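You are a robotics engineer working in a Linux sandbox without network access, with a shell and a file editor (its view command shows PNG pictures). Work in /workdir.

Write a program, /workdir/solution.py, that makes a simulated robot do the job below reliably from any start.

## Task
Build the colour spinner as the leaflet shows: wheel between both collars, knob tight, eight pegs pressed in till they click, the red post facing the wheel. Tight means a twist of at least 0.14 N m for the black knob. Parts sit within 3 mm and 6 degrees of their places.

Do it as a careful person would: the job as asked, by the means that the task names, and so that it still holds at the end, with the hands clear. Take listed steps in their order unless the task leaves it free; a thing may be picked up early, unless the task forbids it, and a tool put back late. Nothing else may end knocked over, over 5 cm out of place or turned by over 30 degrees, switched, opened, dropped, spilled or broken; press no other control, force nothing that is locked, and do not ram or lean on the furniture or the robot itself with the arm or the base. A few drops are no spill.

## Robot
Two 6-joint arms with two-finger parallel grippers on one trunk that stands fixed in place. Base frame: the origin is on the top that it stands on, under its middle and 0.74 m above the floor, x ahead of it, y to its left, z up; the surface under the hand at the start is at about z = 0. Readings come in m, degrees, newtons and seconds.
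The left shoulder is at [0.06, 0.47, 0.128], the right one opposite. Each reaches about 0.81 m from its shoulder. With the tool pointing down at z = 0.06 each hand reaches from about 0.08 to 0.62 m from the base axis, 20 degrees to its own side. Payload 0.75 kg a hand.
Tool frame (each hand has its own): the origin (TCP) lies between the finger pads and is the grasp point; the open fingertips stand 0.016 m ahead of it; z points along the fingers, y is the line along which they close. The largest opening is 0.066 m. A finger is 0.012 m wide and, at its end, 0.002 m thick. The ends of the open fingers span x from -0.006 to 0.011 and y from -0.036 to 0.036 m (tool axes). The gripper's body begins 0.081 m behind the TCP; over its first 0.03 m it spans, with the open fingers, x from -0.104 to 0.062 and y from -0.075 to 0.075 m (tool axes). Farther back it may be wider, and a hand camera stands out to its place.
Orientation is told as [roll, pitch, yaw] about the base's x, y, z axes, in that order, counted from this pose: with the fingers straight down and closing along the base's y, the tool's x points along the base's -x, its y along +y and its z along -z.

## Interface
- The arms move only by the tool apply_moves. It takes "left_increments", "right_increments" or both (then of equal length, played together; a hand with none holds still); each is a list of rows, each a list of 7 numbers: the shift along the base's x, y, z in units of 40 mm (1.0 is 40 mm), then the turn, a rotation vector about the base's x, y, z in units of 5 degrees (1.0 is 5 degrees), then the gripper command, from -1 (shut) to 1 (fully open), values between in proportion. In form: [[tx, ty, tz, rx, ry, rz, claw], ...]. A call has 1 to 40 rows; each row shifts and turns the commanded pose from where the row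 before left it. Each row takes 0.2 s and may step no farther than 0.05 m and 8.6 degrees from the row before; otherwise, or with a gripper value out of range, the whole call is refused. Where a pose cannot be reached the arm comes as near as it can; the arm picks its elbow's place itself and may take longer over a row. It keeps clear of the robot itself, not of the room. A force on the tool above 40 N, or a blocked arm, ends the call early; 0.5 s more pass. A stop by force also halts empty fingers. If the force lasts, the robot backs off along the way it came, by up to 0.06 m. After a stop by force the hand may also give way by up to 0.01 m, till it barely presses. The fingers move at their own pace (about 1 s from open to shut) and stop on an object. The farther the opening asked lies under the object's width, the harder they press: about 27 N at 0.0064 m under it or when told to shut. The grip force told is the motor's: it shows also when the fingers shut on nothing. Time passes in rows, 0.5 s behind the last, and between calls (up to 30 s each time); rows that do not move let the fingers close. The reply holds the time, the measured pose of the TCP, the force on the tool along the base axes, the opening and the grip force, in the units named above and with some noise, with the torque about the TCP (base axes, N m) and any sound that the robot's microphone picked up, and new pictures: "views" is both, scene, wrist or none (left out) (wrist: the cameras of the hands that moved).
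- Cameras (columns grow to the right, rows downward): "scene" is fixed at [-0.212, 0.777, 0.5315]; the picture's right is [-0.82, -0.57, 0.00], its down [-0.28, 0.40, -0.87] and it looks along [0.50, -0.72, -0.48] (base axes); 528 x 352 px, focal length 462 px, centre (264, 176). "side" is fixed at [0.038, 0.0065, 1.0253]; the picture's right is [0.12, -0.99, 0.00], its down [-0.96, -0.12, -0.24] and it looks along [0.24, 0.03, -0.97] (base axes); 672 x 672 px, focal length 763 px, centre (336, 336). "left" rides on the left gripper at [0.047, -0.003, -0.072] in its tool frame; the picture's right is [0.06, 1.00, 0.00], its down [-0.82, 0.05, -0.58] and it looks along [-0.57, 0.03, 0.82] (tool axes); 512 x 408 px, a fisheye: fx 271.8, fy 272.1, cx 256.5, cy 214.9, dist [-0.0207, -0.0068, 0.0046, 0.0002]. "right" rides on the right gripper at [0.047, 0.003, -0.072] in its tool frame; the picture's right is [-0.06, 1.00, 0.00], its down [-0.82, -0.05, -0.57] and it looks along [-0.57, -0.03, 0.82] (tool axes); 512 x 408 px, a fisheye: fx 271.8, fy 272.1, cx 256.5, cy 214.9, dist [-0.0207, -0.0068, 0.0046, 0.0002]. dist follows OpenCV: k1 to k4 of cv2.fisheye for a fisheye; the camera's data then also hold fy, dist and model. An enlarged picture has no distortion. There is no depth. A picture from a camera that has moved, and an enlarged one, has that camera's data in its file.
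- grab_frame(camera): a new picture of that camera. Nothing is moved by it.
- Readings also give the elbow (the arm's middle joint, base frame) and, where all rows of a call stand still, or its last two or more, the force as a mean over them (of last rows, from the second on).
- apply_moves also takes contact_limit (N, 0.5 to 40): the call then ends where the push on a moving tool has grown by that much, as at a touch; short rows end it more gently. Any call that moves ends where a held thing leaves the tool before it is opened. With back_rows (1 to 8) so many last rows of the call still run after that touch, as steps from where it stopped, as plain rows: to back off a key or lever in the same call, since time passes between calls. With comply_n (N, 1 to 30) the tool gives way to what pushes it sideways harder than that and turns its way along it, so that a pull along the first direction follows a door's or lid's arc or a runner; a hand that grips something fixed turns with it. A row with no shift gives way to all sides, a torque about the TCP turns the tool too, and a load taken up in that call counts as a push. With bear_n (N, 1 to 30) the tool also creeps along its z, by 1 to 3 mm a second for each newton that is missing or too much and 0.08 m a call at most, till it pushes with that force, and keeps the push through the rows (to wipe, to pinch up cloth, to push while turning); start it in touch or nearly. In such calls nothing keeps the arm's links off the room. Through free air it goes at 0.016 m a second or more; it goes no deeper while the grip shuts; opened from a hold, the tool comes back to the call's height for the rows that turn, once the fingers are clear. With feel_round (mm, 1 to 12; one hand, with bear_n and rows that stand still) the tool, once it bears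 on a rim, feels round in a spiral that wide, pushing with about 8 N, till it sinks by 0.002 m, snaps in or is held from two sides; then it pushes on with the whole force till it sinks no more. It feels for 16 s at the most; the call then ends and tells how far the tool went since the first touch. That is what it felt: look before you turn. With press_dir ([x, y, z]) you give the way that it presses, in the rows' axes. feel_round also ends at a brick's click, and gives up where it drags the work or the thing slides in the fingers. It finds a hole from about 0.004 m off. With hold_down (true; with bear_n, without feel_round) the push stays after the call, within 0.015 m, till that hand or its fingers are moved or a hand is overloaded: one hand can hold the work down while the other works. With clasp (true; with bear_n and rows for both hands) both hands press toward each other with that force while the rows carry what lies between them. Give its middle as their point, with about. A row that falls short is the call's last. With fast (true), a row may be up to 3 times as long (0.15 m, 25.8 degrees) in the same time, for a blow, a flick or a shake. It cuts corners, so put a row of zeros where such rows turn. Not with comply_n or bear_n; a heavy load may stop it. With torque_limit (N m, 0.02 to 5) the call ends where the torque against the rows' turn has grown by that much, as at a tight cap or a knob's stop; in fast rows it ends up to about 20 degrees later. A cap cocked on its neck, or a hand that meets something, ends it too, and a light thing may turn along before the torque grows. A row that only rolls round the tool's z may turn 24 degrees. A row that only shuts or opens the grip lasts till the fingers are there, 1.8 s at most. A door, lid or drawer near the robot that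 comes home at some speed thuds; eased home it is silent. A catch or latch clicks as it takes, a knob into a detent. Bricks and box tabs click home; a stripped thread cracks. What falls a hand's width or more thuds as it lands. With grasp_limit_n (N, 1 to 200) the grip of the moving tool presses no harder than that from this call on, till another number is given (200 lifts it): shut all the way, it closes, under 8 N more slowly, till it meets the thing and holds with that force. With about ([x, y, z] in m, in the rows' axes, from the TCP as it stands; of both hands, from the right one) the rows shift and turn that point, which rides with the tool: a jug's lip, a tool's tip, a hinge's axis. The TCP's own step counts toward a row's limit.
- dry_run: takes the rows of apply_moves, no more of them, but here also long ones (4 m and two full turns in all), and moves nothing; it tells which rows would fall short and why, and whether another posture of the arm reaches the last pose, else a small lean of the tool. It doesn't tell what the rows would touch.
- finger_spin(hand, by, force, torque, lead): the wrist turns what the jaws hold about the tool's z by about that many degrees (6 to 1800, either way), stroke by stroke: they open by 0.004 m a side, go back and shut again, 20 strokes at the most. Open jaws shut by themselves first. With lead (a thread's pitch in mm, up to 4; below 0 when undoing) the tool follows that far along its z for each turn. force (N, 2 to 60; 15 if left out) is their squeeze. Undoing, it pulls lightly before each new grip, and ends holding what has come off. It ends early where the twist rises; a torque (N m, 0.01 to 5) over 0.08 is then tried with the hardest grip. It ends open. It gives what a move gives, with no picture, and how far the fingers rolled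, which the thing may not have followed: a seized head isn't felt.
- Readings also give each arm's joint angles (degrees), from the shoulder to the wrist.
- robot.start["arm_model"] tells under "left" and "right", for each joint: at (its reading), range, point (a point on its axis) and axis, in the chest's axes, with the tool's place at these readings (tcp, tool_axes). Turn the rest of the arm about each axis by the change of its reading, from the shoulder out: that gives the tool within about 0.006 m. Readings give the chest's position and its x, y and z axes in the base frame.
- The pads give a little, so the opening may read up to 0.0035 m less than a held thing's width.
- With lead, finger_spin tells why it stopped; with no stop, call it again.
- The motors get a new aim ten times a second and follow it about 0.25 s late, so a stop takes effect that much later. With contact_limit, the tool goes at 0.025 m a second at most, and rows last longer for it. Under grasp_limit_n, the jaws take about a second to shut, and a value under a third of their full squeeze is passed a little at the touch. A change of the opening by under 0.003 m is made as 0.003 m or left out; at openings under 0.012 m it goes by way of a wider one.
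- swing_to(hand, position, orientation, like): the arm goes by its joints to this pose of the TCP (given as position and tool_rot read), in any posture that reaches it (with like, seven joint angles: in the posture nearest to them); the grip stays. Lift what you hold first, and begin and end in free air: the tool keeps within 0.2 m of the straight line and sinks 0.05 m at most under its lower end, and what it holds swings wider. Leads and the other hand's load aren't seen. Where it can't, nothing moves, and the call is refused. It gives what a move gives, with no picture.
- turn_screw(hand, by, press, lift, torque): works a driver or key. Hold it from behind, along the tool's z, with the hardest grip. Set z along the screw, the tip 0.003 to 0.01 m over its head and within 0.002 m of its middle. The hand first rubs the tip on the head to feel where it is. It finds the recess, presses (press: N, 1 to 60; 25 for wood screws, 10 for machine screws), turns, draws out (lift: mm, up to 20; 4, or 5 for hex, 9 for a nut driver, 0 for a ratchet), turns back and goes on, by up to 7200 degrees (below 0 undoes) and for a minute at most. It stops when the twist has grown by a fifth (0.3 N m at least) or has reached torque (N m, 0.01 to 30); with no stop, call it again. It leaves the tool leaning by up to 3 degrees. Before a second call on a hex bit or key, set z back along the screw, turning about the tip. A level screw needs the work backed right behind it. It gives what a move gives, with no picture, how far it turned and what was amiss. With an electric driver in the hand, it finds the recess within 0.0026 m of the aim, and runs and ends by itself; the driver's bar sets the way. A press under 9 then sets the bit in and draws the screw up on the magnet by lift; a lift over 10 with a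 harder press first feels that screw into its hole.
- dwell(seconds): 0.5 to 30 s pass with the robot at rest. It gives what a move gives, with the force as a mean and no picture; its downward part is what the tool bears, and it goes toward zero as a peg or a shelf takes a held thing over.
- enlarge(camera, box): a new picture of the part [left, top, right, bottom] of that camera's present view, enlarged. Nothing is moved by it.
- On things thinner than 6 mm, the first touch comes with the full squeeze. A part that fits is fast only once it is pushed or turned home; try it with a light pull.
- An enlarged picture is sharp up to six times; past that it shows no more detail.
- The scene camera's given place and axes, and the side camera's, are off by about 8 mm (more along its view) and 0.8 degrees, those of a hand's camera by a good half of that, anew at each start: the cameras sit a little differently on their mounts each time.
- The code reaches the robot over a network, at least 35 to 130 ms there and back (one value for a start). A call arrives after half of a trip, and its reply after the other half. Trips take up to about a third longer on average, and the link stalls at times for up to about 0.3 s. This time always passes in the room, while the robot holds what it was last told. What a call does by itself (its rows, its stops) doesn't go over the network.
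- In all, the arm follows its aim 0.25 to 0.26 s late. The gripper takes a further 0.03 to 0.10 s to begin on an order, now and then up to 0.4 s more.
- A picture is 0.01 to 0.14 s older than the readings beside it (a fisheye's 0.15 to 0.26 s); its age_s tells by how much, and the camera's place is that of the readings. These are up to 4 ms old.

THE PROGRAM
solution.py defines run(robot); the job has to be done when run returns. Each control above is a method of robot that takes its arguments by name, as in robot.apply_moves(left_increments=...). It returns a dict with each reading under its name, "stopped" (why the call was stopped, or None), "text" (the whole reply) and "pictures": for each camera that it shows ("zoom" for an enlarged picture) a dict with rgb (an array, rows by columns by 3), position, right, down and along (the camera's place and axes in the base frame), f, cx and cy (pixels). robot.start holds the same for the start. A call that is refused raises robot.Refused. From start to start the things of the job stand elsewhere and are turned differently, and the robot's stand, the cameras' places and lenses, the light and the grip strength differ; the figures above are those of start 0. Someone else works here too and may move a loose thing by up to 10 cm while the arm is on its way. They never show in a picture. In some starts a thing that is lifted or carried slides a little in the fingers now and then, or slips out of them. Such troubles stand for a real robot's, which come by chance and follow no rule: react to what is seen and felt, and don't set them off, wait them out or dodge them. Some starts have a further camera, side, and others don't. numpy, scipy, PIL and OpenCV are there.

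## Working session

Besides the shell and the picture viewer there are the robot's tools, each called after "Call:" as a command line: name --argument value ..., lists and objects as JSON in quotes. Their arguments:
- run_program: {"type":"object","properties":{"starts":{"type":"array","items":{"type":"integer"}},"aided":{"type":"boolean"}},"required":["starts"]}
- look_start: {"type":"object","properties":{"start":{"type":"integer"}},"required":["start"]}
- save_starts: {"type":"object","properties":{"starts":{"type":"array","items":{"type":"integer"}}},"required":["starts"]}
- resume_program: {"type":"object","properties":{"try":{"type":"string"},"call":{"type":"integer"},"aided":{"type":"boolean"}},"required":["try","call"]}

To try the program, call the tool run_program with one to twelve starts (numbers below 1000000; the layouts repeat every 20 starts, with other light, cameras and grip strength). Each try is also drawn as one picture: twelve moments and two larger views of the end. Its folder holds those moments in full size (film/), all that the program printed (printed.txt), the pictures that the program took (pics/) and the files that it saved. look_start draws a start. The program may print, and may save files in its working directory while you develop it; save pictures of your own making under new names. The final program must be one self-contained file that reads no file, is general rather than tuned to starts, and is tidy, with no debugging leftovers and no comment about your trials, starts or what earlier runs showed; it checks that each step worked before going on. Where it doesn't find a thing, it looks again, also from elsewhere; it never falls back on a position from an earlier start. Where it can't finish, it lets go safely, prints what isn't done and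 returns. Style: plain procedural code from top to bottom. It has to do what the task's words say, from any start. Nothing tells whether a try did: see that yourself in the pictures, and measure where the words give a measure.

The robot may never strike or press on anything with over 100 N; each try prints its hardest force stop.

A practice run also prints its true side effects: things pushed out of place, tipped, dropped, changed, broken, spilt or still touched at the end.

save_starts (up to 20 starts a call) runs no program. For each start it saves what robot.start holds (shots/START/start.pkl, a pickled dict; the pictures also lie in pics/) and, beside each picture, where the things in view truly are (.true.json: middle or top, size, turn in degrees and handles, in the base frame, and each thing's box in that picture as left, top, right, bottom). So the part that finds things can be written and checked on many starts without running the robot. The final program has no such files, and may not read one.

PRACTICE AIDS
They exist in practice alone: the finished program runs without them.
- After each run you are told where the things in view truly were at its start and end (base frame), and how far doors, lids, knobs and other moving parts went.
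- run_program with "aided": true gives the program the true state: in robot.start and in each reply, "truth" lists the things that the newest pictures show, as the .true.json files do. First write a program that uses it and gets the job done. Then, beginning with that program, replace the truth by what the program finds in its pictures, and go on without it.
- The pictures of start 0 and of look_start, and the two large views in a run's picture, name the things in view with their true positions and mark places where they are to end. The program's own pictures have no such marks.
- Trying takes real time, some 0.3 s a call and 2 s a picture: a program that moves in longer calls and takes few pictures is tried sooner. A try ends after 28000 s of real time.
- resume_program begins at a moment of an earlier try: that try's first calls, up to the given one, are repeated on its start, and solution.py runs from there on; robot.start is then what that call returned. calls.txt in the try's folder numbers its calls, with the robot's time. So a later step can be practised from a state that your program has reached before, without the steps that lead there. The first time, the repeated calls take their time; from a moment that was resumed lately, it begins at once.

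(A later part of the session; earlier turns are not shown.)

```bash
cd /workdir; cat src/g_hands.py src/h_steps.py
```

```text
# ---------------------------------------------------------------- choosing how to reach

TRAVEL = 0.115   # fingertips and what they carry pass everything at this height
SPREAD = 0.018   # how much wider than a part the fingers open for it
PARKED = {'left': (0.36, 0.38, 0.18), 'right': (0.36, -0.32, 0.18)}


def other(side):
    return 'left' if side == 'right' else 'right'


def azimuth(side, point):
    return heading(point[:2] - SHOULDER[side][:2])


def ease(side, tool):
    """How well the arm can take a pose: 1 is easy, and below 0 it is at a limit."""
    q, span = wanted_joints(side, tool), norm(wrist_offset(side, tool))
    inward = q[0] * (1 if side == 'right' else -1)
    elbow_inward = (ELBOW_OFFSET * np.cos(q[1]) + UPPER_ARM * np.sin(q[1])) * np.sin(inward)
    roll, bend, spin = abs(q[3:] / DEG)
    return min(1, (76 - inward / DEG) / 3, (elbow_inward + 0.035) / 0.025, (0.596 - span) / 0.025, (span - 0.17) / 0.05,
               (bend - 15) / 20, (122 - bend) / 10, (85 - roll) / 20, (168 - spin) / 15) - roll / 400 - spin / 1500


def viewpoint(side, point, nearest=-1):
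    """How well, and from which pose, the hand's camera can look at a point."""
    options = []
    for back, lean in ((-0.04, 0), (0.03, 10), (0.1, 20), (0.17, 25)):
        for yaw in np.arange(-90, 91, 15) * DEG:
            tool = grasp_pose(carry(flat(*point[:2], 0.17, yaw), (-back, 0, 0)), yaw, lean * DEG)
            if back >= nearest:
                options.append((ease(side, tool) - 3 * back - 0.1 * abs(yaw), tool))
    return max(options, key=lambda option: option[0])


def hand_points(opening):
    """Points on the fingers, the gripper's body and its camera, in the tool's frame."""
    levels = np.arange(-80, 17, 4)
    low, high, inner, outer = (np.interp(levels, [-81, -45, -10, 16], marks) for marks in (
        [-31, -23, -10, -1], [28, 26, 14, 9], [8, 6, 2.6, 0], [45, 29, 13.4, 2]))
    finger = np.vstack([np.c_[low + share * (high - low), y, levels] for share in (0, 0.5, 1) for y in (inner, outer)])
    finger = finger / 1000 + [0, opening / 2, 0]
    body = [(x, y, -0.081) for x in np.linspace(-0.104, 0.062, 12) for y in np.linspace(-0.075, 0.075, 11)]
    camera = [(x, y, -0.062) for x in (0.04, 0.055, 0.07) for y in (-0.02, 0, 0.02)]
    return np.vstack([finger, finger * [1, -1, 1], body, camera])


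def obstacles(point):
    """Upright cylinders, as x, y, radius and top, round everything but what stands at this point."""
    found = [(0, 0, 0.06, 1), (*carry(things['base'], SPINDLE)[:2], 0.016, 0.108)]
    standing = [(kind, frame) for kind, frames in job['loose'].items() for frame in frames]
    standing += [('peg', things['wheel'] @ flat(*hole(k))) for k in job['pegs']]
    for kind, frame in standing:
        for body in PARTS[kind]['bodies'] * int(norm(frame[:2, 3] - point[:2]) > 0.008):
            points = carry(frame, body)
            middle = (points.max(0) + points.min(0))[:2] / 2
            found.append((*middle, norm(points[:, :2] - middle, axis=1).max(), points[:, 2].max()))
    return np.array([each for each in found if norm(each[:2] - point[:2]) > 0.008])


def merit(side, tool, hand, around):
    """How well the hand can come down to a pose between the things around it."""
    reach = min(ease(side, tool), ease(side, raised(tool, max(TRAVEL - tool[2, 3], 0.02))))
    if reach < -1:
        return reach - 10
    points = carry(tool, hand)
    beside = norm(points[:, None, :2] - around[:, :2], axis=2) - around[:, 2]
    room = np.maximum(beside, points[:, 2:] - around[:, 3]).min()
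    above = (points[:, 2] - relief(points, 0.003)).min()
    return reach + min(0, room / 0.008 - 1, above / 0.002 - 1)


def grasp(kind, part, yaw, lean):
    """The tool's pose on an upright part."""
    return grasp_pose(part[:3, 3] + carry(flat(0, 0, 0, yaw), PARTS[kind]['grip']), yaw, lean)


def grasps(kind, part, leans=range(0, 46, 5)):
    """For each hand, lean and way round of holding an upright part, the best merit and its yaw."""
    hand, around, best = hand_points(PARTS[kind]['width'] + SPREAD), obstacles(part[:3, 3]), {}
    for side in arms:
        if kind == 'post':
            ways_round = [[heading(part[:, 0])], [heading(-part[:, 0])]]
        else:
            ways_round = [azimuth(side, part[:3, 3]) + np.arange(-75, 76, 15) * DEG]
        for lean in leans:
            for k, yaws in enumerate(ways_round):
                best[side, lean, k] = max((merit(side, grasp(kind, part, yaw, lean * DEG), hand, around), yaw) for yaw in yaws)
    return best


def best_way(kind, taking, putting):
    """The best way to hold a part, given the grasps where it is taken and where it is put."""
    ways = []
    for key in putting:
        merits = taking[key][0], putting[key][0]
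        ways.append(dict(side=key[0], lean=key[1] * DEG, yaw=taking[key][1], end=putting[key][1], merit=min(merits),
                         worth=min(merits) + 0.2 * max(merits) - abs(key[1] - PARTS[kind]['lean']) / 500))
    return max(ways, key=lambda way: way['worth'])


# ---------------------------------------------------------------- getting about and keeping track

def route(side, goal):
    """The legs that bring the tool over everything to a pose."""
    held, start = arms[side]['held'], true_pose(side)
    height = TRAVEL + 0.016 + (0 if held is None else held['hang'])
    if norm(goal[:2, 3] - start[:2, 3]) < 0.012:
        return [(goal, FAST)]
    legs = [(raised(frame, height - frame[2, 3]), FAST) for frame in (start, goal) if frame[2, 3] < height]
    return legs + [(goal, FAST)]


def settle(goal):
    """The legs that end at a pose always from the same side, so that friction acts alike."""
    start = raised(goal, 0.012)
    start[:3, 3] += 0.005 * goal[:3, 1]
    return [(start, 0.01), (goal, SLOW)]


def park(side):
    goal = grasp_pose(PARKED[side], 0)
    if norm((goal - true_pose(side))[:3, 3]) > 0.02:
        move(side, *route(side, goal))


def view(point, side=None, nearest=-1):
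    """Looks at a point from above, with the hand that gets there best."""
    if side is None:
        side = max(arms, key=lambda side: viewpoint(side, point)[0] - 2 * (arms[side]['held'] is not None))
    park(other(side))
    opening = FULL_OPENING if arms[side]['held'] is None else None
    return look(side, *route(side, viewpoint(side, point, nearest)[1]), opening=opening)


def mounted():
    """Whether the wheel is on the spindle."""
    return norm(things['wheel'][:3, 3] - carry(things['base'], WHEEL_SEAT[:3, 3])) < 0.006


def follow(shot, name):
    """Keeps up with the board, the base or the wheel, which may have shifted a little."""
    hiding = [carry(held_pose(side), body) for side, arm in arms.items() if arm['held']
              for body in PARTS[arm['held']['kind']]['bodies']]
    if name == 'base' and mounted():
        hiding += [carry(things['wheel'], body) for body in PARTS['wheel']['bodies']]
    if name == 'wheel':
        hiding += [carry(things['wheel'], body) for body in [STACK] + [PEG_BODY + hole(k) for k in job['pegs']]]
    uncovered = shot['free']
    for points in hiding:
        cover_body(shot, points)
    loosen(name, 0.0007, *((4 * DEG, 0.0002, 0.2 * DEG) if name == 'wheel' else (0.2 * DEG,)))
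    found = track(shot, name)
    shot['free'] = uncovered
    return found


def locate(name, side=None):
    """Makes sure where the board, the base or the wheel is. Returns the picture that shows it."""
    last = things[name][:3, 3].copy()
    for aside in ((0, 0), (0, -0.1), (0, 0.1), (0.08, 0), (-0.08, 0)):
        shot = view(last[:2] + aside, side)
        if follow(shot, name) or discover(shot, name, last[2], last, 0.14):
            return shot
    raise Trouble(f'the {name} is not to be found')


def in_place(kind, frame):
    """Whether a part at this pose is one of those that are already fitted."""
    if norm(frame[:2, 3] - carry(things['base'], SPINDLE)[:2]) < 0.022:
        return True
    return kind == 'peg' and any(norm((frame[:3, 3] - carry(things['wheel'], hole(k)))[:2]) < 0.012 for k in job['pegs'])


def find(kind):
    """The poses of the loose parts of this kind, looked for first where one was last."""
    for name in [job['left on'].pop(kind, 'board'), 'board', 'base']:
        shot = locate(name)
        job['loose'] = {each: [frame for frame in spot(shot, each, things[name][:3, 3], 0.16) if not in_place(each, frame)]
                        for each in ('collar', 'knob', 'peg', 'post')}
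        if job['loose'][kind]:
            return job['loose'][kind]
    raise Trouble(f'no loose {kind} is to be found')


# ---------------------------------------------------------------- taking and putting

def held_pose(side):
    return true_pose(side) @ arms[side]['held']['pose']


def holding(side):
    arm = arms[side]
    return arm['held'] is not None and abs(arm['opening'] + 0.0015 - PARTS[arm['held']['kind']]['width']) < 0.004


def see_held(shot, side):
    """Measures how the part sits in the fingers."""
    held = arms[side]['held']
    require(holding(side), f'the {held["kind"]} is not in the fingers')
    outline, seen = part_outline(held['kind']), inv(shot['camera']) @ held_pose(side)
    doubt = np.diag([0.002, 0.0007, 0.002, 1 * DEG, 3 * DEG, 5 * DEG if held['kind'] == 'knob' else 0.01])**2
    if held['kind'] == 'wheel':
        doubt = np.diag([0.002, 0.002, 0.002, 2 * DEG, 2 * DEG, 3 * DEG])**2
    fits = [fit_outline(shot, outline, seen, doubt, reaches) for reaches in ((3, 2, 2), (12, 8, 5, 3, 2))]
    shift, _, share, _ = max(fits, key=lambda fit: fit[3])
    if share > 0.5:
        held['pose'] = held['pose'] @ twist(shift)
    LOG('   held', held['kind'], '%.2f' % share, shift[:3] * 1000, shift[3:] / DEG, 'in tool', held['pose'][:3, 3] * 1000, 'world', held_pose(side)[:3, 3] * 1000, held_pose(side)[:2, 2] / DEG)  #DEV
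    require(share > 0.5, f'the {held["kind"]} is not seen in the fingers')


def refit(shot, kind, part, doubt):
    """A standing part's pose in a new picture."""
    if kind == 'wheel':
        require(follow(shot, 'wheel'), 'the wheel is not where it was')
        return things['wheel']
    name = support(part[:3, 3])
    if name:
        place = inv(things[name]) @ part
        follow(shot, name)
        part = things[name] @ place
    part, share = fit_standing(shot, kind, part, doubt)
    LOG('   refit', kind, part[:3, 3] * 1000, '%.2f' % share)  #DEV
    require(share > 0.55, f'the {kind} is not where it was')
    return part


def pick(kind, part, way):
    """Takes a standing part and lifts it a little."""
    side, shape = way['side'], PARTS[kind]
    arm, turn = arms[side], way['yaw'] - heading(part[:, 0])
    LOG('PICK', kind, side, *['%s %.0f' % (k, way[k] / DEG) for k in ('lean', 'yaw', 'end')], '%.2f' % way['merit'])  #DEV

    def goal():
        return grasp(kind, part, heading(part[:, 0]) + turn, way['lean'])

    top = HUB_TOP if kind == 'wheel' else max(body[:, 2].max() for body in shape['bodies'])
    over = top - shape['grip'][2] + 0.012
    park(other(side))
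    shot = look(side, *route(side, raised(goal(), over + 0.02)), (raised(goal(), over), SLOW), opening=shape['width'] + SPREAD)
    part = refit(shot, kind, part, 0.005)
    for _ in range(3):
        shot = look(side, (raised(goal(), over), 0.008), (goal(), SLOW))
        part = refit(shot, kind, part, 0.002)
        LOG('   pick miss', (inv(goal()) @ true_pose(side))[:3, 3] * 1000)  #DEV
        if norm((goal() - true_pose(side))[:3, 3]) < 0.002:
            break
    move(side, opening=0, rest=5)
    if kind in ('collar', 'peg'):
        part = flat(*part[:3, 3], way['yaw'])
    arm['held'] = dict(kind=kind, pose=inv(true_pose(side)) @ part, hang=shape['grip'][2] + 0.01, way=way)
    arm['held']['pose'][1, 3] = 0
    require(holding(side), f'the fingers missed the {kind}')
    see_held(look(side, (raised(true_pose(side), 0.03), SLOW)), side)


def bearing(side, target):
    """The tool's pose that sets the held part upright at a target."""
    held = arms[side]['held']
    tool = inv(held['pose'])
    turn = heading(target[:, 0]) if held['kind'] == 'post' else held['way']['end'] + 90 * DEG - heading(tool[:, 1])
    return flat(*target[:3, 3], turn) @ tool


def hover(side, anchor, place, height, tolerance, watcher=None):
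    """Holds the part over its place on the anchor. Returns the tool's pose that puts it there."""
    def goal():
        return bearing(side, things[anchor] @ place)

    move(side, *route(side, raised(goal(), height + 0.025)), (raised(goal(), height + 0.012), SLOW))
    for count in range(6):
        legs = settle(raised(goal(), height))
        if watcher:
            move(side, *legs)
        shot = look(watcher) if watcher else look(side, *legs)
        require(holding(side), f'the {arms[side]["held"]["kind"]} has left the fingers')
        require(follow(shot, anchor), f'the {anchor} is not where it was')
        see_held(shot, side)
        miss = held_pose(side)[:3, 3] - (things[anchor] @ place)[:3, 3] - height * UP
        LOG('   hover miss', miss * 1000)  #DEV
        if norm(miss[:2]) < tolerance * (1 + count / 4):
            break
    return goal()


def bear(side, force, rows=5, **options):
    """Lets the tool sink until it presses with this force."""
    reply = note(job['robot'].apply_moves(**{side + '_increments': [[0, 0, 0, 0, 0, 0, -1]] * rows},
                                          bear_n=force, press_dir=[0, 0, -1], **options))
    lose_aim(side)
    LOG('  BEAR', force, reply['clock'], true_pose(side)[:3, 3] * 1000, 'part', held_pose(side)[:3, 3] * 1000, arms[side]['force'], SOUND(reply))  #DEV
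    return reply


def lower(side, goal, heights):
    """Lowers the tool by stages to a pose, feeling for the way wherever the part is held up."""
    for height in heights:
        if true_pose(side)[2, 3] - goal[2, 3] > height + 0.002:
            move(side, (raised(goal, height), SLOW), free=False)
        if true_pose(side)[2, 3] - goal[2, 3] > height + 0.004:
            bear(side, 5, feel_round=3)
            goal = raised(true_pose(side), goal[2, 3] - true_pose(side)[2, 3])
    return true_pose(side)[2, 3] - goal[2, 3]


def let_go(side, rise=0.05):
    """Opens the fingers, lifts the hand and returns its picture."""
    arm = arms[side]
    move(side, opening=min(arm['opening'] + SPREAD, FULL_OPENING), rest=4)
    arm['held'] = None
    shot = look(side, (raised(true_pose(side), rise), 0.008))
    regain_aim(side)
    return shot


# ---------------------------------------------------------------- the steps

COLLAR_SEAT, WHEEL_SEAT = flat(*SPINDLE[:2], BASE_TOP), flat(*SPINDLE[:2], BASE_TOP + 0.012)
TOP_COLLAR_SEAT, KNOB_SEAT = flat(0, 0, HUB_TOP), flat(0, 0, HUB_TOP + 0.012)
POST_SEAT = flat(*SOCKET, np.pi)
STACK = lathe((DISC, HUB_RADIUS), (0.071, HUB_RADIUS))
SPINDLE_SHOULDER = 0.080


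def survey():
    """Finds the board, the wheel and the base, and sees each from three sides to calibrate the arms."""
    for side, name, floor, centre in (('right', 'board', 0, (0.31, -0.17)), ('left', 'wheel', TRAY_FLOOR, (0.33, 0.36)),
                                      ('left', 'base', 0, (0.31, 0.12))):
        for aside in ((0, 0), (0, -0.09), (0, 0.07), (0.06, 0)):
            point = np.add(centre, aside)
            shot = look(side, (grasp_pose((*point, 0.27), 0, -6 * DEG), FAST), opening=FULL_OPENING)
            if shot and discover(shot, name, floor, point, 0.2):
                break
        require(name in things, f'the {name} is not to be found')
        point = things[name][:3, 3]
        for turn, lean, height in ((-35, 10, 0.16), (45, 15, 0.14)):
            yaw = turn * DEG + 0.5 * azimuth(side, point)
            tool = grasp_pose(carry(flat(*point, yaw), (0.01, 0, height)), yaw, lean * DEG * (name != 'base'))
            loosen(name, 0.0003, 0.1 * DEG)
            track(look(side, (tool, FAST)), name)


def relays(kind):
    """Places where a part can be set down to be taken anew, each with the thing that it is on."""
    if kind == 'post':
        return [('board', flat(*POST_PLACE, k * 90 * DEG)) for k in range(4)]
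    if mounted():
        return [('wheel', flat(0, 0, DISC, (k + 0.5) * 45 * DEG) @ flat(0.054, 0)) for k in (1, 2, 3, 6, 7)]
    return [('base', flat(*SPINDLE[:2], BASE_TOP, k * 60 * DEG) @ flat(0.06, 0)) for k in range(1, 6)]


def put_down(side, anchor, place):
    """Stands the held part on a place from where it can be taken again."""
    kind = arms[side]['held']['kind']
    if kind == 'post':
        lower(side, hover(side, anchor, place, 0.017, 0.0007), [0.004, 0])
    else:
        move(side, (hover(side, anchor, place, 0.012, 0.003), SLOW), free=False)
    let_go(side)
    job['left on'][kind] = anchor


def fetch(kind, anchor, place, leans=range(0, 46, 5)):
    """Gets a part into the hand that can bring it to its place. Returns that hand."""
    for side, arm in arms.items():
        if arm['held']:
            return side
    for _ in range(2):
        part = things['wheel'] if kind == 'wheel' else min(find(kind), key=lambda frame: norm(frame[:3, 3] - SHOULDER['right']))
        taking, putting = grasps(kind, part), grasps(kind, things[anchor] @ place, leans)
        way, detours = best_way(kind, taking, putting), []
        if way['merit'] < 0.4 and kind != 'wheel':
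            for relay in relays(kind):
                between = grasps(kind, things[relay[0]] @ relay[1])
                first, second = best_way(kind, taking, between), best_way(kind, between, putting)
                detours.append((min(first['merit'], second['merit']), first, relay))
        best = max(detours, key=lambda detour: detour[0], default=(-np.inf,))
        if best[0] < way['merit'] + 0.1:
            require(way['merit'] > -0.1, f'the {kind} is out of reach')
            pick(kind, part, way)
            return way['side']
        require(best[0] > -0.1, f'the {kind} is out of reach')
        pick(kind, part, best[1])
        put_down(best[1]['side'], *best[2])
    raise Trouble(f'the {kind} is still out of reach')


def thread_on(side, anchor, place, watcher=None):
    """Slides the held collar or wheel down the spindle to its place."""
    to_shoulder = things['base'][2, 3] + SPINDLE_SHOULDER - (things[anchor] @ place)[2, 3]
    goal = hover(side, anchor, place, to_shoulder + 0.018, 0.0008, watcher)
    left = lower(side, goal, [to_shoulder - 0.006, 0.001])
    require(left < to_shoulder - 0.003, 'the part does not go over the spindle')


def is_seated(shot, kind, anchor, place):
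    target = things[anchor] @ place
    found, share = fit_standing(shot, kind, target, 0.001, 0.002)
    LOG('   seated', kind, (found - target)[:3, 3] * 1000, '%.2f' % share)  #DEV
    return share > 0.5 and norm((found - target)[:3, 3]) < 0.0025


def add_collar(anchor, place):
    locate(anchor, 'right')
    side = fetch('collar', anchor, place)
    thread_on(side, anchor, place)
    shot = let_go(side)
    require(follow(shot, anchor) and is_seated(shot, 'collar', anchor, place), 'the collar is not seated')


def add_wheel():
    locate('base', 'left')
    side = fetch('wheel', 'base', WHEEL_SEAT, [0])
    watcher = other(side)
    move(watcher, *route(watcher, viewpoint(watcher, carry(things['base'], SPINDLE), 0.15)[1]), opening=FULL_OPENING)
    thread_on(side, 'base', WHEEL_SEAT, watcher)
    things['wheel'] = flat(*(things['base'] @ WHEEL_SEAT)[:3, 3], heading(held_pose(side)[:, 0]))
    forget('wheel')
    shot = let_go(side, 0.09)
    require(follow(shot, 'wheel') and follow(shot, 'base') and mounted(), 'the wheel is not seated')


def set_knob():
    side = fetch('knob', 'wheel', KNOB_SEAT, [0])
    goal = hover(side, 'wheel', KNOB_SEAT, 0.018, 0.0005)
    for height in (0.011, 0.008, 0.005):
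        move(side, (raised(goal, height), SLOW), free=False)
    see_held(look(side), side); TRUTH(side, 'knob')


def screw():
    side = 'left' if arms['left']['held'] else 'right'; arm = arms[side]
    z = held_pose(side)[2, 3] - 0.001
    def at(yaw, z): return grasp('knob', flat(*things['wheel'][:2, 3], z), azimuth(side, things['wheel'][:3, 3]) + yaw * DEG, 0)
    yaw = heading(true_pose(side)[:, 1]) / DEG - 90 - azimuth(side, things['wheel'][:3, 3]) / DEG
    for k in range(13):
        for a in np.arange(yaw - 48, -150, -48):
            r = move(side, (at(a, z), 0.03), free=False, torque_limit=0.15)
            if r['stopped']: break
        if r['stopped']: break
        move(side, opening=0.042, rest=3); arm['held'] = None
        yaw = 144; z = max(z - 0.0008, 0.0805)
        shot = look(side, (at(0, z), 0.035)); follow(shot, 'wheel'); f = fit_standing(shot, 'knob', flat(*things['wheel'][:2, 3], z), 0.001, 0.002); LOG('knob', f[0][:3, 3] * 1000, f[1]); TRUTH(side, 'knob')
        move(side, (at(yaw, z), 0.035)); move(side, opening=0, rest=3)
    move(side, rest=3); TRUTH(side, 'base')
    for a in range(8):
        r = note(job['robot'].apply_moves(**{side + '_increments': [[0, 0, 0, 0, 0, -0.2, -1]] + [[0] * 6 + [-1]] * 2})); LOG('twist', arm['angles'][-1], arm['moment'], SOUND(r))
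    TRUTH(side, 'base'); TRUTH(side, 'knob'); lose_aim(side)
    shot = let_go(side); follow(shot, 'wheel'); follow(shot, 'base')
    is_seated(shot, 'knob', 'wheel', KNOB_SEAT)


def add_peg():
    locate('wheel', 'right')
    k = min(set(range(8)) - set(job['pegs']), key=lambda k: norm(carry(things['wheel'], hole(k)) - SHOULDER['right'])); place = flat(*hole(k))
    side = fetch('peg', 'wheel', place)
    goal = hover(side, 'wheel', place, 0.014, 0.0006)
    move(side, (raised(goal, 0.002), SLOW), free=False)
    for force in (8, 12, 16, 20, 25):
        if 'click' in bear(side, force, 15)['text']: break
    TRUTH(side, 'peg')
    job['pegs'].append(k)
    shot = let_go(side); follow(shot, 'wheel'); is_seated(shot, 'peg', 'wheel', place)


def add_post():
    side = fetch('post', 'base', POST_SEAT)
    goal = hover(side, 'base', POST_SEAT, 0.017, 0.0006)
    lower(side, goal, [0.004, 0]); bear(side, 8, 15); bear(side, 16, 15)
    shot = let_go(side); TRUTH(side, 'post'); follow(shot, 'base'); is_seated(shot, 'post', 'base', POST_SEAT); park(side)


def run(robot):
    try: go(robot)
    finally: FLUSH()

def go(robot):
    if STATE: RESTORE(robot)
    else:
        begin(COUNTED(robot)); job.update({'step': 0, 'pegs': [], 'loose': {}, 'left on': {}})
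        regain_aim('left'); regain_aim('right')
    steps = [survey, lambda: add_collar('base', COLLAR_SEAT), add_wheel, lambda: add_collar('wheel', TOP_COLLAR_SEAT), set_knob, screw] + [add_peg] * 2 + [add_post]
    for job['step'] in range(job['step'], len(steps)):
        CHECK(job['step'])
        try: steps[job['step']]()
        except Trouble as e: print('trouble', job['step'], e); return
```

```bash
cd /workdir; grep -nE "CHECK|BEAR|STOP|twist|knob|TRUTH|seated|hover miss|PICK" runs/013_start9/log.txt | cut -c1-330
```

```text
1:CHECK 0 call 2
31:CHECK 1 call 11
41:   spot knob [ 319.4 -227.4   14. ] 5 0.98
47:PICK collar right lean 30 yaw 3 end 66 0.84
66:   hover miss [ 0.8 -1.4 -9. ]
71:   hover miss [ 0.8 -0.4 -4.1]
73:  BEAR 5 73.1 [329.2 121.7  45.9] part [331.2 126.4  24.1] [-0.8 -2.1  3.2] the right tool went since the first touch: [-0.0011, -0.001, -0.0576] | stopped in row 5 (right hand): it sank and bears again, or is held from two sides; the commanded pose is now the measured one
78:   seated collar [ 0.1 -0.2  0.9] 0.78
79:CHECK 2 call 26
84:PICK wheel left lean 0 yaw -13 end -52 1.00
103:   hover miss [ 0.2 -0.1 -0.4]
111:CHECK 3 call 40
120:   spot knob [ 320.9 -227.9   14. ] 6 0.98
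126:PICK collar right lean 30 yaw 97 end 66 0.85
145:   hover miss [0.2 0.6 2.4]
151:   seated collar [ 0.2 -0.2  0.6] 0.81
152:CHECK 4 call 52
156:   spot knob [ 320.9 -227.8   14.1] 6 0.92
162:PICK knob right lean 15 yaw 13 end 65 0.90
166:   refit knob [ 321.4 -228.2   13.8] 0.84
170:   refit knob [ 321.9 -228.2   13.9] 0.62
175:   held knob 1.00 [ 0.7 -0.  -0.3] [ 0.1 -0.8 -2.1] in tool [ 0.1 -0.1 21.7] world [ 322.3 -228.7   43.7] [-0.6 -0.4]
180:   held knob 0.92 [-0.2 -0.   0.2] [-0.1 -0.5 -0.3] in tool [ 0.3 -0.1 21.5] world [311.1  75.   58.6] [-0.3 -0.4]
181:   hover miss [ 1.1 -0.8  0.8]
190:   spot knob [309.4  74.7  45.8] -9 0.90
192:PICK knob left lean 0 yaw -88 end -52 0.98
196:   refit knob [309.8  75.1  45.7] 0.83
200:   refit knob [310.   74.9  45.8] 0.76
205:   held knob 0.96 [ 0.  -0.2 -0.6] [0.1 0.5 1.1] in tool [-0.5  0.  19.4] world [307.5  74.5  74.2] [ 0.6 -0.3]
210:   held knob 0.92 [0.2 0.1 0.1] [-0.1 -0.2  0.2] in tool [-0.4  0.2 19.3] world [331.9 126.8  96.7] [-0.  0.]
211:   hover miss [ 0.4  0.7 -0.9]
215:   held knob 0.92 [ 0.2 -0.1 -0.1] [ 0.  -0.4  0.5] in tool [-0.5  0.3 19.4] world [332.1 125.5  98. ] [-0.5 -0. ]
216:   hover miss [ 0.6 -0.6  0.4]
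220:   held knob 0.92 [0.  0.1 0.1] [-0.1 -0.3  0.1] in tool [-0.5  0.4 19.3] world [330.7 125.8  97.5] [-0.3 -0.1]
221:   hover miss [-1.  -0.3 -0.1]
225:   held knob 0.96 [0. 0. 0.] [-0.   0.  -0.1] in tool [-0.5  0.4 19.3] world [331.3 127.4  97.6] [0.1 0.2]
226:   hover miss [-0.2  1.2 -0.1]
230:   held knob 0.80 [ 0. -0. -0.] [-0.  -0.3  0.3] in tool [-0.5  0.4 19.3] world [332.  126.2  98.3] [-0.6 -0.1]
231:   hover miss [0.5 0.2 0.7]
237:   held knob 0.92 [-0.1  0.   0. ] [ 0.1  0.1 -1.6] in tool [-0.5  0.3 19.3] world [331.3 126.1  86.8] [ 0.2 -0.2]
238:   TRUTH black knob [0.328, 0.13, 0.101] 29.0 0
239:CHECK 5 call 79
247:knob [330.  126.7  86.2] 0.6521739130434783
248:   TRUTH black knob [0.327, 0.131, 0.1] -115.0 0
261:knob [332.1 129.7  85.8] 0.8
262:   TRUTH black knob [0.329, 0.134, 0.099] -41.0 0
275:knob [331.8 130.5  84.8] 0.7674418604651163
276:   TRUTH black knob [0.328, 0.134, 0.099] 31.0 0
289:knob [333.4 133.1  84.4] 0.6744186046511628
290:   TRUTH black knob [0.33, 0.137, 0.098] 105.0 0
303:knob [333.3 134.6  83.4] 0.75
304:   TRUTH black knob [0.33, 0.139, 0.097] 177.0 0
317:knob [333.5 135.3  82.9] 0.717391304347826
318:   TRUTH black knob [0.33, 0.139, 0.096] -111.0 0
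331:knob [332.2 136.7  81.9] 0.7777777777777778
332:   TRUTH black knob [0.329, 0.14, 0.096] -37.0 0
345:knob [332.1 137.9  81.3] 0.7555555555555555
346:   TRUTH black knob [0.329, 0.142, 0.095] 35.0 0
349:STOP stopped in row 4 (left hand): the torque grew by the amount asked; the commanded pose is now the measured one stopped in row 4 (left hand): the torque grew by the amount asked; the commanded pose is now the measured one
351:   TRUTH spindle base [0.317, 0.151, 0.046] 142.0 0
352:twist 127.4 [-0.1  0.   0. ] 
353:twist 126.6 [-0.   0.   0.2] 
354:twist 125.7 [0.  0.  0.1] 
355:twist 124.3 [0.1 0.2 0.1] 
356:twist 123.5 [0.  0.1 0.2] 
357:twist 122.5 [0.1 0.1 0.2] 
358:twist 121.8 [0.  0.1 0.2] 
359:twist 120.7 [0.1 0.2 0.2] 
360:   TRUTH spindle base [0.317, 0.151, 0.046] 142.0 0
361:   TRUTH black knob [0.329, 0.142, 0.095] 10.0 0
367:   seated knob [-0.1 -0.   0.1] 0.54
368:CHECK 6 call 180
381:PICK peg right lean 20 yaw 5 end 67 0.89
405:   hover miss [-1.1 -0.8 -1.1]
410:   hover miss [ 0.9 -0.2  0.9]
415:   hover miss [-0.1 -0.6 -0.1]
417:  BEAR 8 485.7 [294.3  77.7  74.8] part [294.9  79.1  50. ] [-1.8 -2.7 10. ] 
418:  BEAR 12 489.3 [295.   80.1  72.1] part [295.7  82.   47.3] [-1.2 -2.4 12.8] 
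419:  BEAR 16 492.8 [294.8  81.   71.7] part [295.6  83.   46.9] [-3.6 -4.3 16.8] 
420:  BEAR 20 496.4 [294.3  83.3  70.4] part [295.2  85.7  45.7] [-6.1 -8.  21.2] 
421:  BEAR 25 499.9 [293.3  87.1  69. ] part [294.3  90.   44.3] [-5.5 -7.7 25.5] 
422:   TRUTH white peg [0.29, 0.09, 0.054] -31.0 20
427:   seated peg [-0.2 -0.1 -0.4] 0.00
428:CHECK 7 call 202
439:PICK peg right lean 20 yaw 25 end 62 0.91
458:   hover miss [ 1.   0.2 -2.8]
463:   hover miss [ 0.3 -0.   0.1]
465:  BEAR 8 536.5 [352.8  69.8  73.2] part [354.7  72.6  48.2] [ 1.1 -1.6  8.7] 
466:  BEAR 12 540.1 [355.6  70.9  68.1] part [357.7  74.   43.2] [ 0.5 -1.7 12.7] heard: snap
467:  BEAR 16 543.6 [358.3  71.8  67.3] part [360.5  75.3  42.5] [ 0.6 -1.5 14.5] 
468:  BEAR 20 547.2 [362.   73.9  66.8] part [364.6  77.9  42. ] [ 1.4 -3.9 20.3] 
469:  BEAR 25 550.7 [366.4  76.9  63.2] part [369.4  81.4  38.6] [ 1.3 -4.3 25.2] 
470:   TRUTH white peg [0.365, 0.084, 0.049] -50.0 0
475:   seated peg [ 0.4  0.2 -0.1] 0.85
476:CHECK 8 call 221
484:PICK post right lean 5 yaw -0 end 90 0.96
503:   hover miss [-0.2  1.   0.1]
508:   hover miss [-0.4 -0.3 -2.5]
521:PICK post left lean 20 yaw -91 end 172 0.88
```

```bash
cd /workdir; grep -nE "CHECK|BEAR|STOP|twist|knob|TRUTH|seated|hover miss|PICK|see base" runs/013_start0/log.txt | cut -c1-330; cat runs/013_start9/printed.txt
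```

```text
1:CHECK 0 call 2
24:see base 0.86 173 [1.1 0.8 0.3] [-0.   0.2  2.3] at [294.4 138.    0.2] -93.6 err [ 0.5 -0.3 -0.1 -1.9  0.2 -4.6]
27:see base 0.95 149 [-0.3  0.3  0.1] [ 0.1 -0.   0.1] at [294.6 138.    0.1] -93.6 err [ 0.5 -0.2 -0.2 -1.9  0.2 -4.6]
30:see base 0.93 143 [ 0.   0.1 -0.1] [0.  0.1 0. ] at [294.7 138.    0.1] -93.5 err [ 0.5 -0.2 -0.2 -1.9  0.2 -4.6]
31:CHECK 1 call 11
35:see base 0.83 156 [3.4 9.2 0.9] [0.  0.  0.6] at [297.  137.9  -0.1] -92.6 err [ 2.   0.   0.3 -4.4 -3.   2.9]
41:   spot knob [ 357.3 -219.7   13.1] 24 0.90
48:PICK collar right lean 35 yaw -12 end 69 0.83
65:see base 0.81 80 [ 0.  -0.3 -0.2] [-0.1 -0.1 -0. ] at [297.7 138.7  -0.2] -92.4 err [ 1.9  0.2  0.1 -4.4 -3.   2.7]
67:   hover miss [-0.1 -1.2 -0.8]
70:see base 0.83 81 [-0.1 -0.3 -0.1] [-0.1 -0.  -0.1] at [297.5 138.8  -0.2] -92.5 err [ 1.9  0.2  0.1 -4.4 -3.   2.7]
72:   hover miss [-0.1 -0.4 -1.2]
74:  BEAR 5 67.6 [296.9 147.1  83.9] part [299.  152.7  62.2] [-0.9  1.1 -3.2] the right tool went since the first touch: [-0.0002, -0.0023, -0.0185] | stopped in row 5 (right hand): it sank and bears again, or is held from two sides; the commanded pose is now the measured one
76:  BEAR 5 75.1 [298.1 150.3  46.2] part [300.3 156.8  24.8] [-1.2 -2.   1.2] the right tool went since the first touch: [0.0001, 0.0005, -0.0219] | stopped in row 5 (right hand): it sank and bears again, or is held from two sides; the commanded pose is now the measured one
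trouble 8 the base is not where it was
```

```bash
cd /workdir; sed -n '395,427p;455,475p;503,560p' runs/013_start9/log.txt | cut -c1-260
```

```text
   pick miss [-1.   0.7 -0.2]
  move r 466.9 [ 278.9 -204.5   39.1] miss [-0.3 -0.5 -1.4] [-0.   0.2 -0.   0.1  0.1  0.1] dq [0. 0. 0. 0. 0. 0.] F [-1.7  0.2  3.3] M [-0.   0.  -0.1] w 0.0115 33.2 
  move r 469.6 [ 278.9 -204.9   70.6] miss [ 0.  -0.3  1.5] [-0.2 -0.3  0.   0.5  0.1 -0.6] dq [ 0.  -3.9 -2.4  2.8  5.7 -3.8] F [-0.9  0.1 -1.5] M [0. 0. 0.] w 0.0115 32.7 
SHOT 61 right
   held peg 1.00 [ 0.6 -0.1 -0.8] [ 0.1 -1.1 -0. ] in tool [ 7.1 -0.1 24.4] world [ 280.6 -204.7   45.3] [-0.9 -0.4]
  move r 474.0 [295.1  78.5  97.6] miss [0.7 0.5 0.4] [-0.2  0.1 -0.3  0.6  0.2 -0.9] dq [  7.4  40.1 -67.5  22.2  18.4 -68.6] F [-0.8  0.6  1.1] M [-0.  0. -0.] w 0.0115 32.7 
  move r 476.2 [293.9  77.4  83.7] miss [-0.5 -0.7 -1.5] [-0.  -0.2  0.7  0.1 -0.6 -0. ] dq [ 0.2  0.3  1.9 -0.6 -2.2  0.9] F [0.4 0.4 1.5] M [-0.  -0.  -0.1] w 0.0115 33.5 
SHOT 62 right
see wheel 0.72 58 [ 0.3 -0.   0.1] [0.  0.1 0.1] at [332.6 137.4  35.6] -32.5 err [ 0.2  0.  -0.2 -2.2  0.9 -1.4]
   held peg 0.94 [-0.5  0.1  0.5] [-0.1  1.5  0. ] in tool [ 7.4 -0.  23.8] world [294.3  78.2  58.8] [0.5 1.3]
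   hover miss [-1.1 -0.8 -1.1]
  move r 478.6 [295.5  77.4  85.7] miss [ 0.7 -0.2  0.8] [-0.  -0.  -0.1 -0.2  0.2  0.1] dq [-0.1 -1.   1.8  0.1 -2.3 -0.1] F [0.2 1.2 2.7] M [-0.1 -0.  -0. ] w 0.0115 33.0 
SHOT 63 right
see wheel 0.77 69 [-0.  -0.1  0. ] [ 0.   0.  -0.1] at [332.5 137.3  35.6] -32.5 err [ 0.2  0.  -0.2 -2.2  0.9 -1.4]
   held peg 0.84 [0. 0. 0.] [-0.1 -0.1  0. ] in tool [ 7.3 -0.  23.8] world [296.1  78.7  60.9] [-0.2  0. ]
   hover miss [ 0.9 -0.2  0.9]
  move r 481.0 [294.5  77.   84.7] miss [-0.1 -0.6 -0.1] [ 0.  -0.1  0.2 -0.1 -0.1  0.1] dq [ 0.   0.1  0.1  0.2 -0.1 -0.1] F [-0.5  0.   0.5] M [-0.  0. -0.] w 0.0115 32.7 
SHOT 64 right
see wheel 0.73 62 [ 0.  -0.   0.1] [0. 0. 0.] at [332.6 137.3  35.6] -32.5 err [ 0.2  0.  -0.2 -2.2  0.9 -1.4]
   held peg 0.84 [-0.  0.  0.] [0.  0.1 0. ] in tool [ 7.3  0.  23.8] world [295.1  78.3  59.8] [-0.   0.2]
   hover miss [-0.1 -0.6 -0.1]
  move r 482.2 [294.5  77.5  76. ] miss [-0.2  0.1  3.2] [-0.  -0.1 -0.4  0.1  0.6 -0.2] dq [-0.   0.6  1.3  0.1 -2.  -0.1] F [-1.5 -0.1  5.1] M [-0.1  0.  -0. ] w 0.0115 33.4 
  BEAR 8 485.7 [294.3  77.7  74.8] part [294.9  79.1  50. ] [-1.8 -2.7 10. ] 
  BEAR 12 489.3 [295.   80.1  72.1] part [295.7  82.   47.3] [-1.2 -2.4 12.8] 
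  BEAR 16 492.8 [294.8  81.   71.7] part [295.6  83.   46.9] [-3.6 -4.3 16.8] 
  BEAR 20 496.4 [294.3  83.3  70.4] part [295.2  85.7  45.7] [-6.1 -8.  21.2] 
  BEAR 25 499.9 [293.3  87.1  69. ] part [294.3  90.   44.3] [-5.5 -7.7 25.5] 
   TRUTH white peg [0.29, 0.09, 0.054] -31.0 20
  move r 501.5 [289.8  88.2  63. ] miss [-3.5  1.1 -6. ] [ 0.4  0.5  0.1 -0.3 -0.2 -0. ] dq [0. 0. 0. 0. 0. 0.] F [-4.5 -5.8 20.5] M [-0.3 -0.1 -0.1] w 0.0292 0.1 
  move r 504.1 [295.1  77.6  84.1] miss [  5.3 -10.6 -29. ] [-0.8  1.5  2.1 -0.1 -0.5 -0.2] dq [ 0.  -2.3 -5.6 -0.   7.9  0.1] F [-0.2  0.1 -0.6] M [0. 0. 0.] w 0.0295 0.1 
SHOT 65 right
see wheel 0.83 74 [-0.3  0.5  0.2] [0.1 0.1 3.5] at [332.6 137.8  35.7] -29.0 err [ 0.2  0.  -0.2 -2.2  0.9 -1.4]
   seated peg [-0.2 -0.1 -0.4] 0.00
SHOT 71 right
see wheel 0.71 72 [-0.2 -0.2  0.2] [ 0.1 -0.1 -0.2] at [332.  137.7  35.8] -29.3 err [ 0.2  0.  -0.2 -2.2  0.9 -1.5]
   held peg 0.90 [ 0.8 -0.1 -1.1] [ 0.  -0.6  0. ] in tool [ 6.2 -0.1 24.2] world [351.8  71.2  57.4] [-0.3 -0.5]
   hover miss [ 1.   0.2 -2.8]
  move r 531.6 [349.5  68.3  85.4] miss [ 0.1 -0.6  0.4] [-0.1 -0.5  0.9  0.1 -0.8 -0.2] dq [ 0.   0.3 -1.2  0.1  1.5 -0.2] F [0.2 0.9 0.8] M [-0.1  0.   0. ] w 0.0115 33.0 
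SHOT 72 right
see wheel 0.76 78 [-0.  -0.2 -0. ] [ 0.  -0.1  0.1] at [331.9 137.5  35.8] -29.2 err [ 0.2  0.  -0.2 -2.2  0.9 -1.5]
   held peg 0.91 [ 0.3  0.  -0.2] [0.1 0.4 0. ] in tool [ 6.  -0.  24.5] world [351.   70.8  60.4] [ 0.1 -0.1]
   hover miss [ 0.3 -0.   0.1]
  move r 533.0 [349.4  68.7  76.4] miss [0.3 0.4 3.1] [-0.1 -0.2 -0.1  0.2  0.  -0.2] dq [ 0.1  0.4  1.5 -0.2 -2.   0.3] F [0.5 0.4 2.6] M [-0.  0.  0.] w 0.0115 32.9 
  BEAR 8 536.5 [352.8  69.8  73.2] part [354.7  72.6  48.2] [ 1.1 -1.6  8.7] 
  BEAR 12 540.1 [355.6  70.9  68.1] part [357.7  74.   43.2] [ 0.5 -1.7 12.7] heard: snap
  BEAR 16 543.6 [358.3  71.8  67.3] part [360.5  75.3  42.5] [ 0.6 -1.5 14.5] 
  BEAR 20 547.2 [362.   73.9  66.8] part [364.6  77.9  42. ] [ 1.4 -3.9 20.3] 
  BEAR 25 550.7 [366.4  76.9  63.2] part [369.4  81.4  38.6] [ 1.3 -4.3 25.2] 
   TRUTH white peg [0.365, 0.084, 0.049] -50.0 0
  move r 552.5 [374.   72.8  63. ] miss [ 7.6 -4.  -0.2] [-0.8 -0.   0.1 -0.  -0.2  0. ] dq [0. 0. 0. 0. 0. 0.] F [ 2.6 -5.  26.6] M [-0.1  0.3  0.1] w 0.0284 0.0 
  move r 555.1 [354.   66.5  70.6] miss [-20.   -6.4 -42.6] [ 1.2  1.6  3.8  0.4 -0.2  0.3] dq [ 0.  -2.  -6.1  0.1  8.  -0.1] F [ 0.3 -0.1 -2.3] M [ 0. -0.  0.] w 0.0292 0.1 
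SHOT 73 right
see wheel 0.80 93 [0.1 0.4 0.3] [-0.1  0.  -2. ] at [332.1 137.7  35.9] -31.1 err [ 0.2  0.  -0.2 -2.2  0.9 -1.5]
   seated peg [ 0.4  0.2 -0.1] 0.85
   hover miss [-0.2  1.   0.1]
  move r 579.4 [341.1 -48.8  94.3] miss [-0.4 -0.  -2.5] [ 0.1  0.3  0.  -0.2  0.  -0. ] dq [-0.1  0.3 -0.6 -0.1  0.7  0.1] F [-0.2  0.8  0.8] M [0. 0. 0.] w 0.013 32.6 
SHOT 79 right
see board 0.96 119 [0.2 0.1 0.1] [ 0. -0.  0.] at [ 290.9 -137.7    0.3] -90.5 err [ 0.1  0.1 -0.2 -2.2  0.9 -1.5]
   held post 0.84 [-0. -0. -0.] [-0.   0.2  0. ] in tool [ 7.5  0.2 64.8] world [341.3 -51.4  29.1] [-0.   0.5]
   hover miss [-0.4 -0.3 -2.5]
  move r 580.5 [341.6 -48.1  85. ] miss [-0.   1.1  1.3] [ 0.1  0.1 -0.5  0.   0.4  0.2] dq [-0.2  0.2  1.7  0.4 -2.4 -0.2] F [ 0.2 -0.3  0.4] M [-0.1 -0.  -0. ] w 0.013 33.8 
  move r 581.5 [341.2 -48.3  80.4] miss [-0.3  0.9  0.7] [ 0.1  0.1 -0.3  0.1  0.2  0.2] dq [-0.1  0.1  0.9 -0.  -1.  -0.2] F [ 0.  -0.7  1.2] M [-0.  0. -0.] w 0.013 32.9 
  move r 583.0 [341.3 -48.5  79.9] miss [ 0.1 -0.2 -0.5] [-0.   0.   0.1  0.  -0.1 -0.2] dq [0. 0. 0. 0. 0. 0.] F [-1.2  0.9  1. ] M [-0. -0. -0.] w 0.031 0.0 
  move r 585.6 [341.9 -48.5 130.1] miss [ 0.5 -0.   0.2] [-0.1  0.1 -0.2 -0.   0.1  0.3] dq [ 0.  -2.  -6.3 -0.1  8.4  0.4] F [ 0.4  1.1 -1.4] M [0. 0. 0.] w 0.031 0.1 
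SHOT 80 right
  move r 589.6 [ 333.8 -138.3  185. ] miss [-1.1 -0.6 -1. ] [ 0.1 -0.1  0.3  0.  -0.1  0.1] dq [ -5.  -14.2  11.2  -2.1   6.9  84.4] F [2.1 3.1 0.9] M [0.1 0.  0. ] w 0.0659 0.0 
SHOT 81 right
see board 0.76 126 [-0.8 -0.3 -0.1] [ 0.  -0.   0.1] at [ 290.6 -137.     0.3] -90.5 err [ 0.2  0.1 -0.2 -2.2  0.9 -1.5]
   spot peg [281.1 -69.3  14.3] -0 1.00
   spot peg [ 280.6 -114.2   14.3] 0 0.98
   spot peg [ 231.9 -204.1   14.3] 0 0.84
   spot post [340.4 -50.4  14.6] 89 0.86
PICK post left lean 20 yaw -91 end 172 0.88
  move r 591.6 [ 364.2 -320.2  194.8] miss [ 0.2 -0.2 -1.1] [-0.   0.   0.2 -0.1 -0.3 -0.3] dq [-24.2 -17.6  20.7  -0.1  -3.1 -24.2] F [2.5 1.4 0.9] M [0.1 0.  0. ] w 0.0659 0.1 
  move l 596.8 [340.1 -49.5 113.1] miss [-0.4 -0.8 -1.9] [-0.1  0.3 -0.1 -0.  -0.  -0. ] dq [-41.8  46.5 -48.7 -12.1 -14.4  52.2] F [ 0.1 -0.3  1. ] M [ 0.1  0.  -0. ] w 0.0317 0.1 
SHOT 82 left
see board 0.94 173 [-0.2  0.5 -0.1] [ 0. -0.  0.] at [ 290.7 -136.9    0.4] -90.5 err [-0.1  0.  -0.5 -1.4 -1.4  1.3]
   refit post [340.9 -49.6  14.4] 0.94
  move l 600.0 [343.2 -47.1  81.8] miss [2.3 0.7 1. ] [ 0.2  0.  -0.2  0.   0.1 -0.2] dq [ 0.2  0.7  5.  -0.4 -5.8  1.1] F [0.2 0.8 0.8] M [0.1 0.  0. ] w 0.0317 0.1 
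SHOT 83 left
see board 0.94 139 [ 0.   0.4 -0.2] [ 0.  -0.   0.1] at [ 290.9 -136.9    0.4] -90.4 err [-0.1  0.  -0.5 -1.4 -1.5  1.3]
   refit post [341.  -49.   14.6] 0.91
   pick miss [-0.1  2.2 -0.9]
  move l 604.0 [340.9 -46.9  81.5] miss [-0.1  0.4  0.5] [-0.  -0.1  0.1  0.1  0.  -0.1] dq [-0.2 -0.2  0.5  0.1 -0.3 -0.2] F [ 0.1 -0.2  1.1] M [0.1 0.  0. ] w 0.0317 0.2 
SHOT 84 left
see board 0.88 128 [-0.2 -0.3 -0.2] [ 0. -0.  0.] at [ 290.6 -136.7    0.4] -90.4 err [-0.1 -0.  -0.4 -1.4 -1.5  1.3]
   refit post [340.7 -48.7  14.7] 0.76
   pick miss [-0.1  0.2 -0.5]
  move l 606.0 [340.4 -47.3  80.6] miss [-0.5 -0.4 -1. ] [-0.   0.1 -0.  -0.1 -0.   0.1] dq [0. 0. 0. 0. 0. 0.] F [-0.2  2.1  3.4] M [0. 0. 0.] w 0.013 32.9 
  move l 608.7 [340.  -46.7 110.3] miss [-0.4  0.6 -0.2] [-0.1 -0.2  0.4  0.2 -0.2  0.2] dq [ 0.  -1.1 -3.9  0.5  4.8 -1.1] F [ 0.3 -0.8 -1.4] M [-0.   0.  -0.1] w 0.013 33.3 
SHOT 85 left
   held post 0.89 [-1.1 -0.3 -0.6] [-0.4  0.1 -0. ] in tool [20.3  0.3 63.3] world [340.6 -49.1  43.9] [-0.6  0.1]
  move l 614.1 [228.3 138.3 118.3] miss [ 1.6 -1.  -0.7] [ 0.2  0.1 -0.1 -0.1 -0.4  0.1] dq [  2.5 -23.7  36.8  -3.2  17.6 100.3] F [-0.3 -0.9  0.9] M [0. 0. 0.] w 0.013 33.1 
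  move l 616.3 [228.3 138.7 107. ] miss [ 1.6 -0.6 -0.1] [ 0.1  0.1 -0.2  0.1 -0.1  0.1] dq [-0.2  0.7  1.4  0.  -1.6  0.4] F [-0.8 -0.9  0.8] M [-0.  0.  0.] w 0.013 32.6 
SHOT 86 left
lost base 0.10144927536231885 7
```

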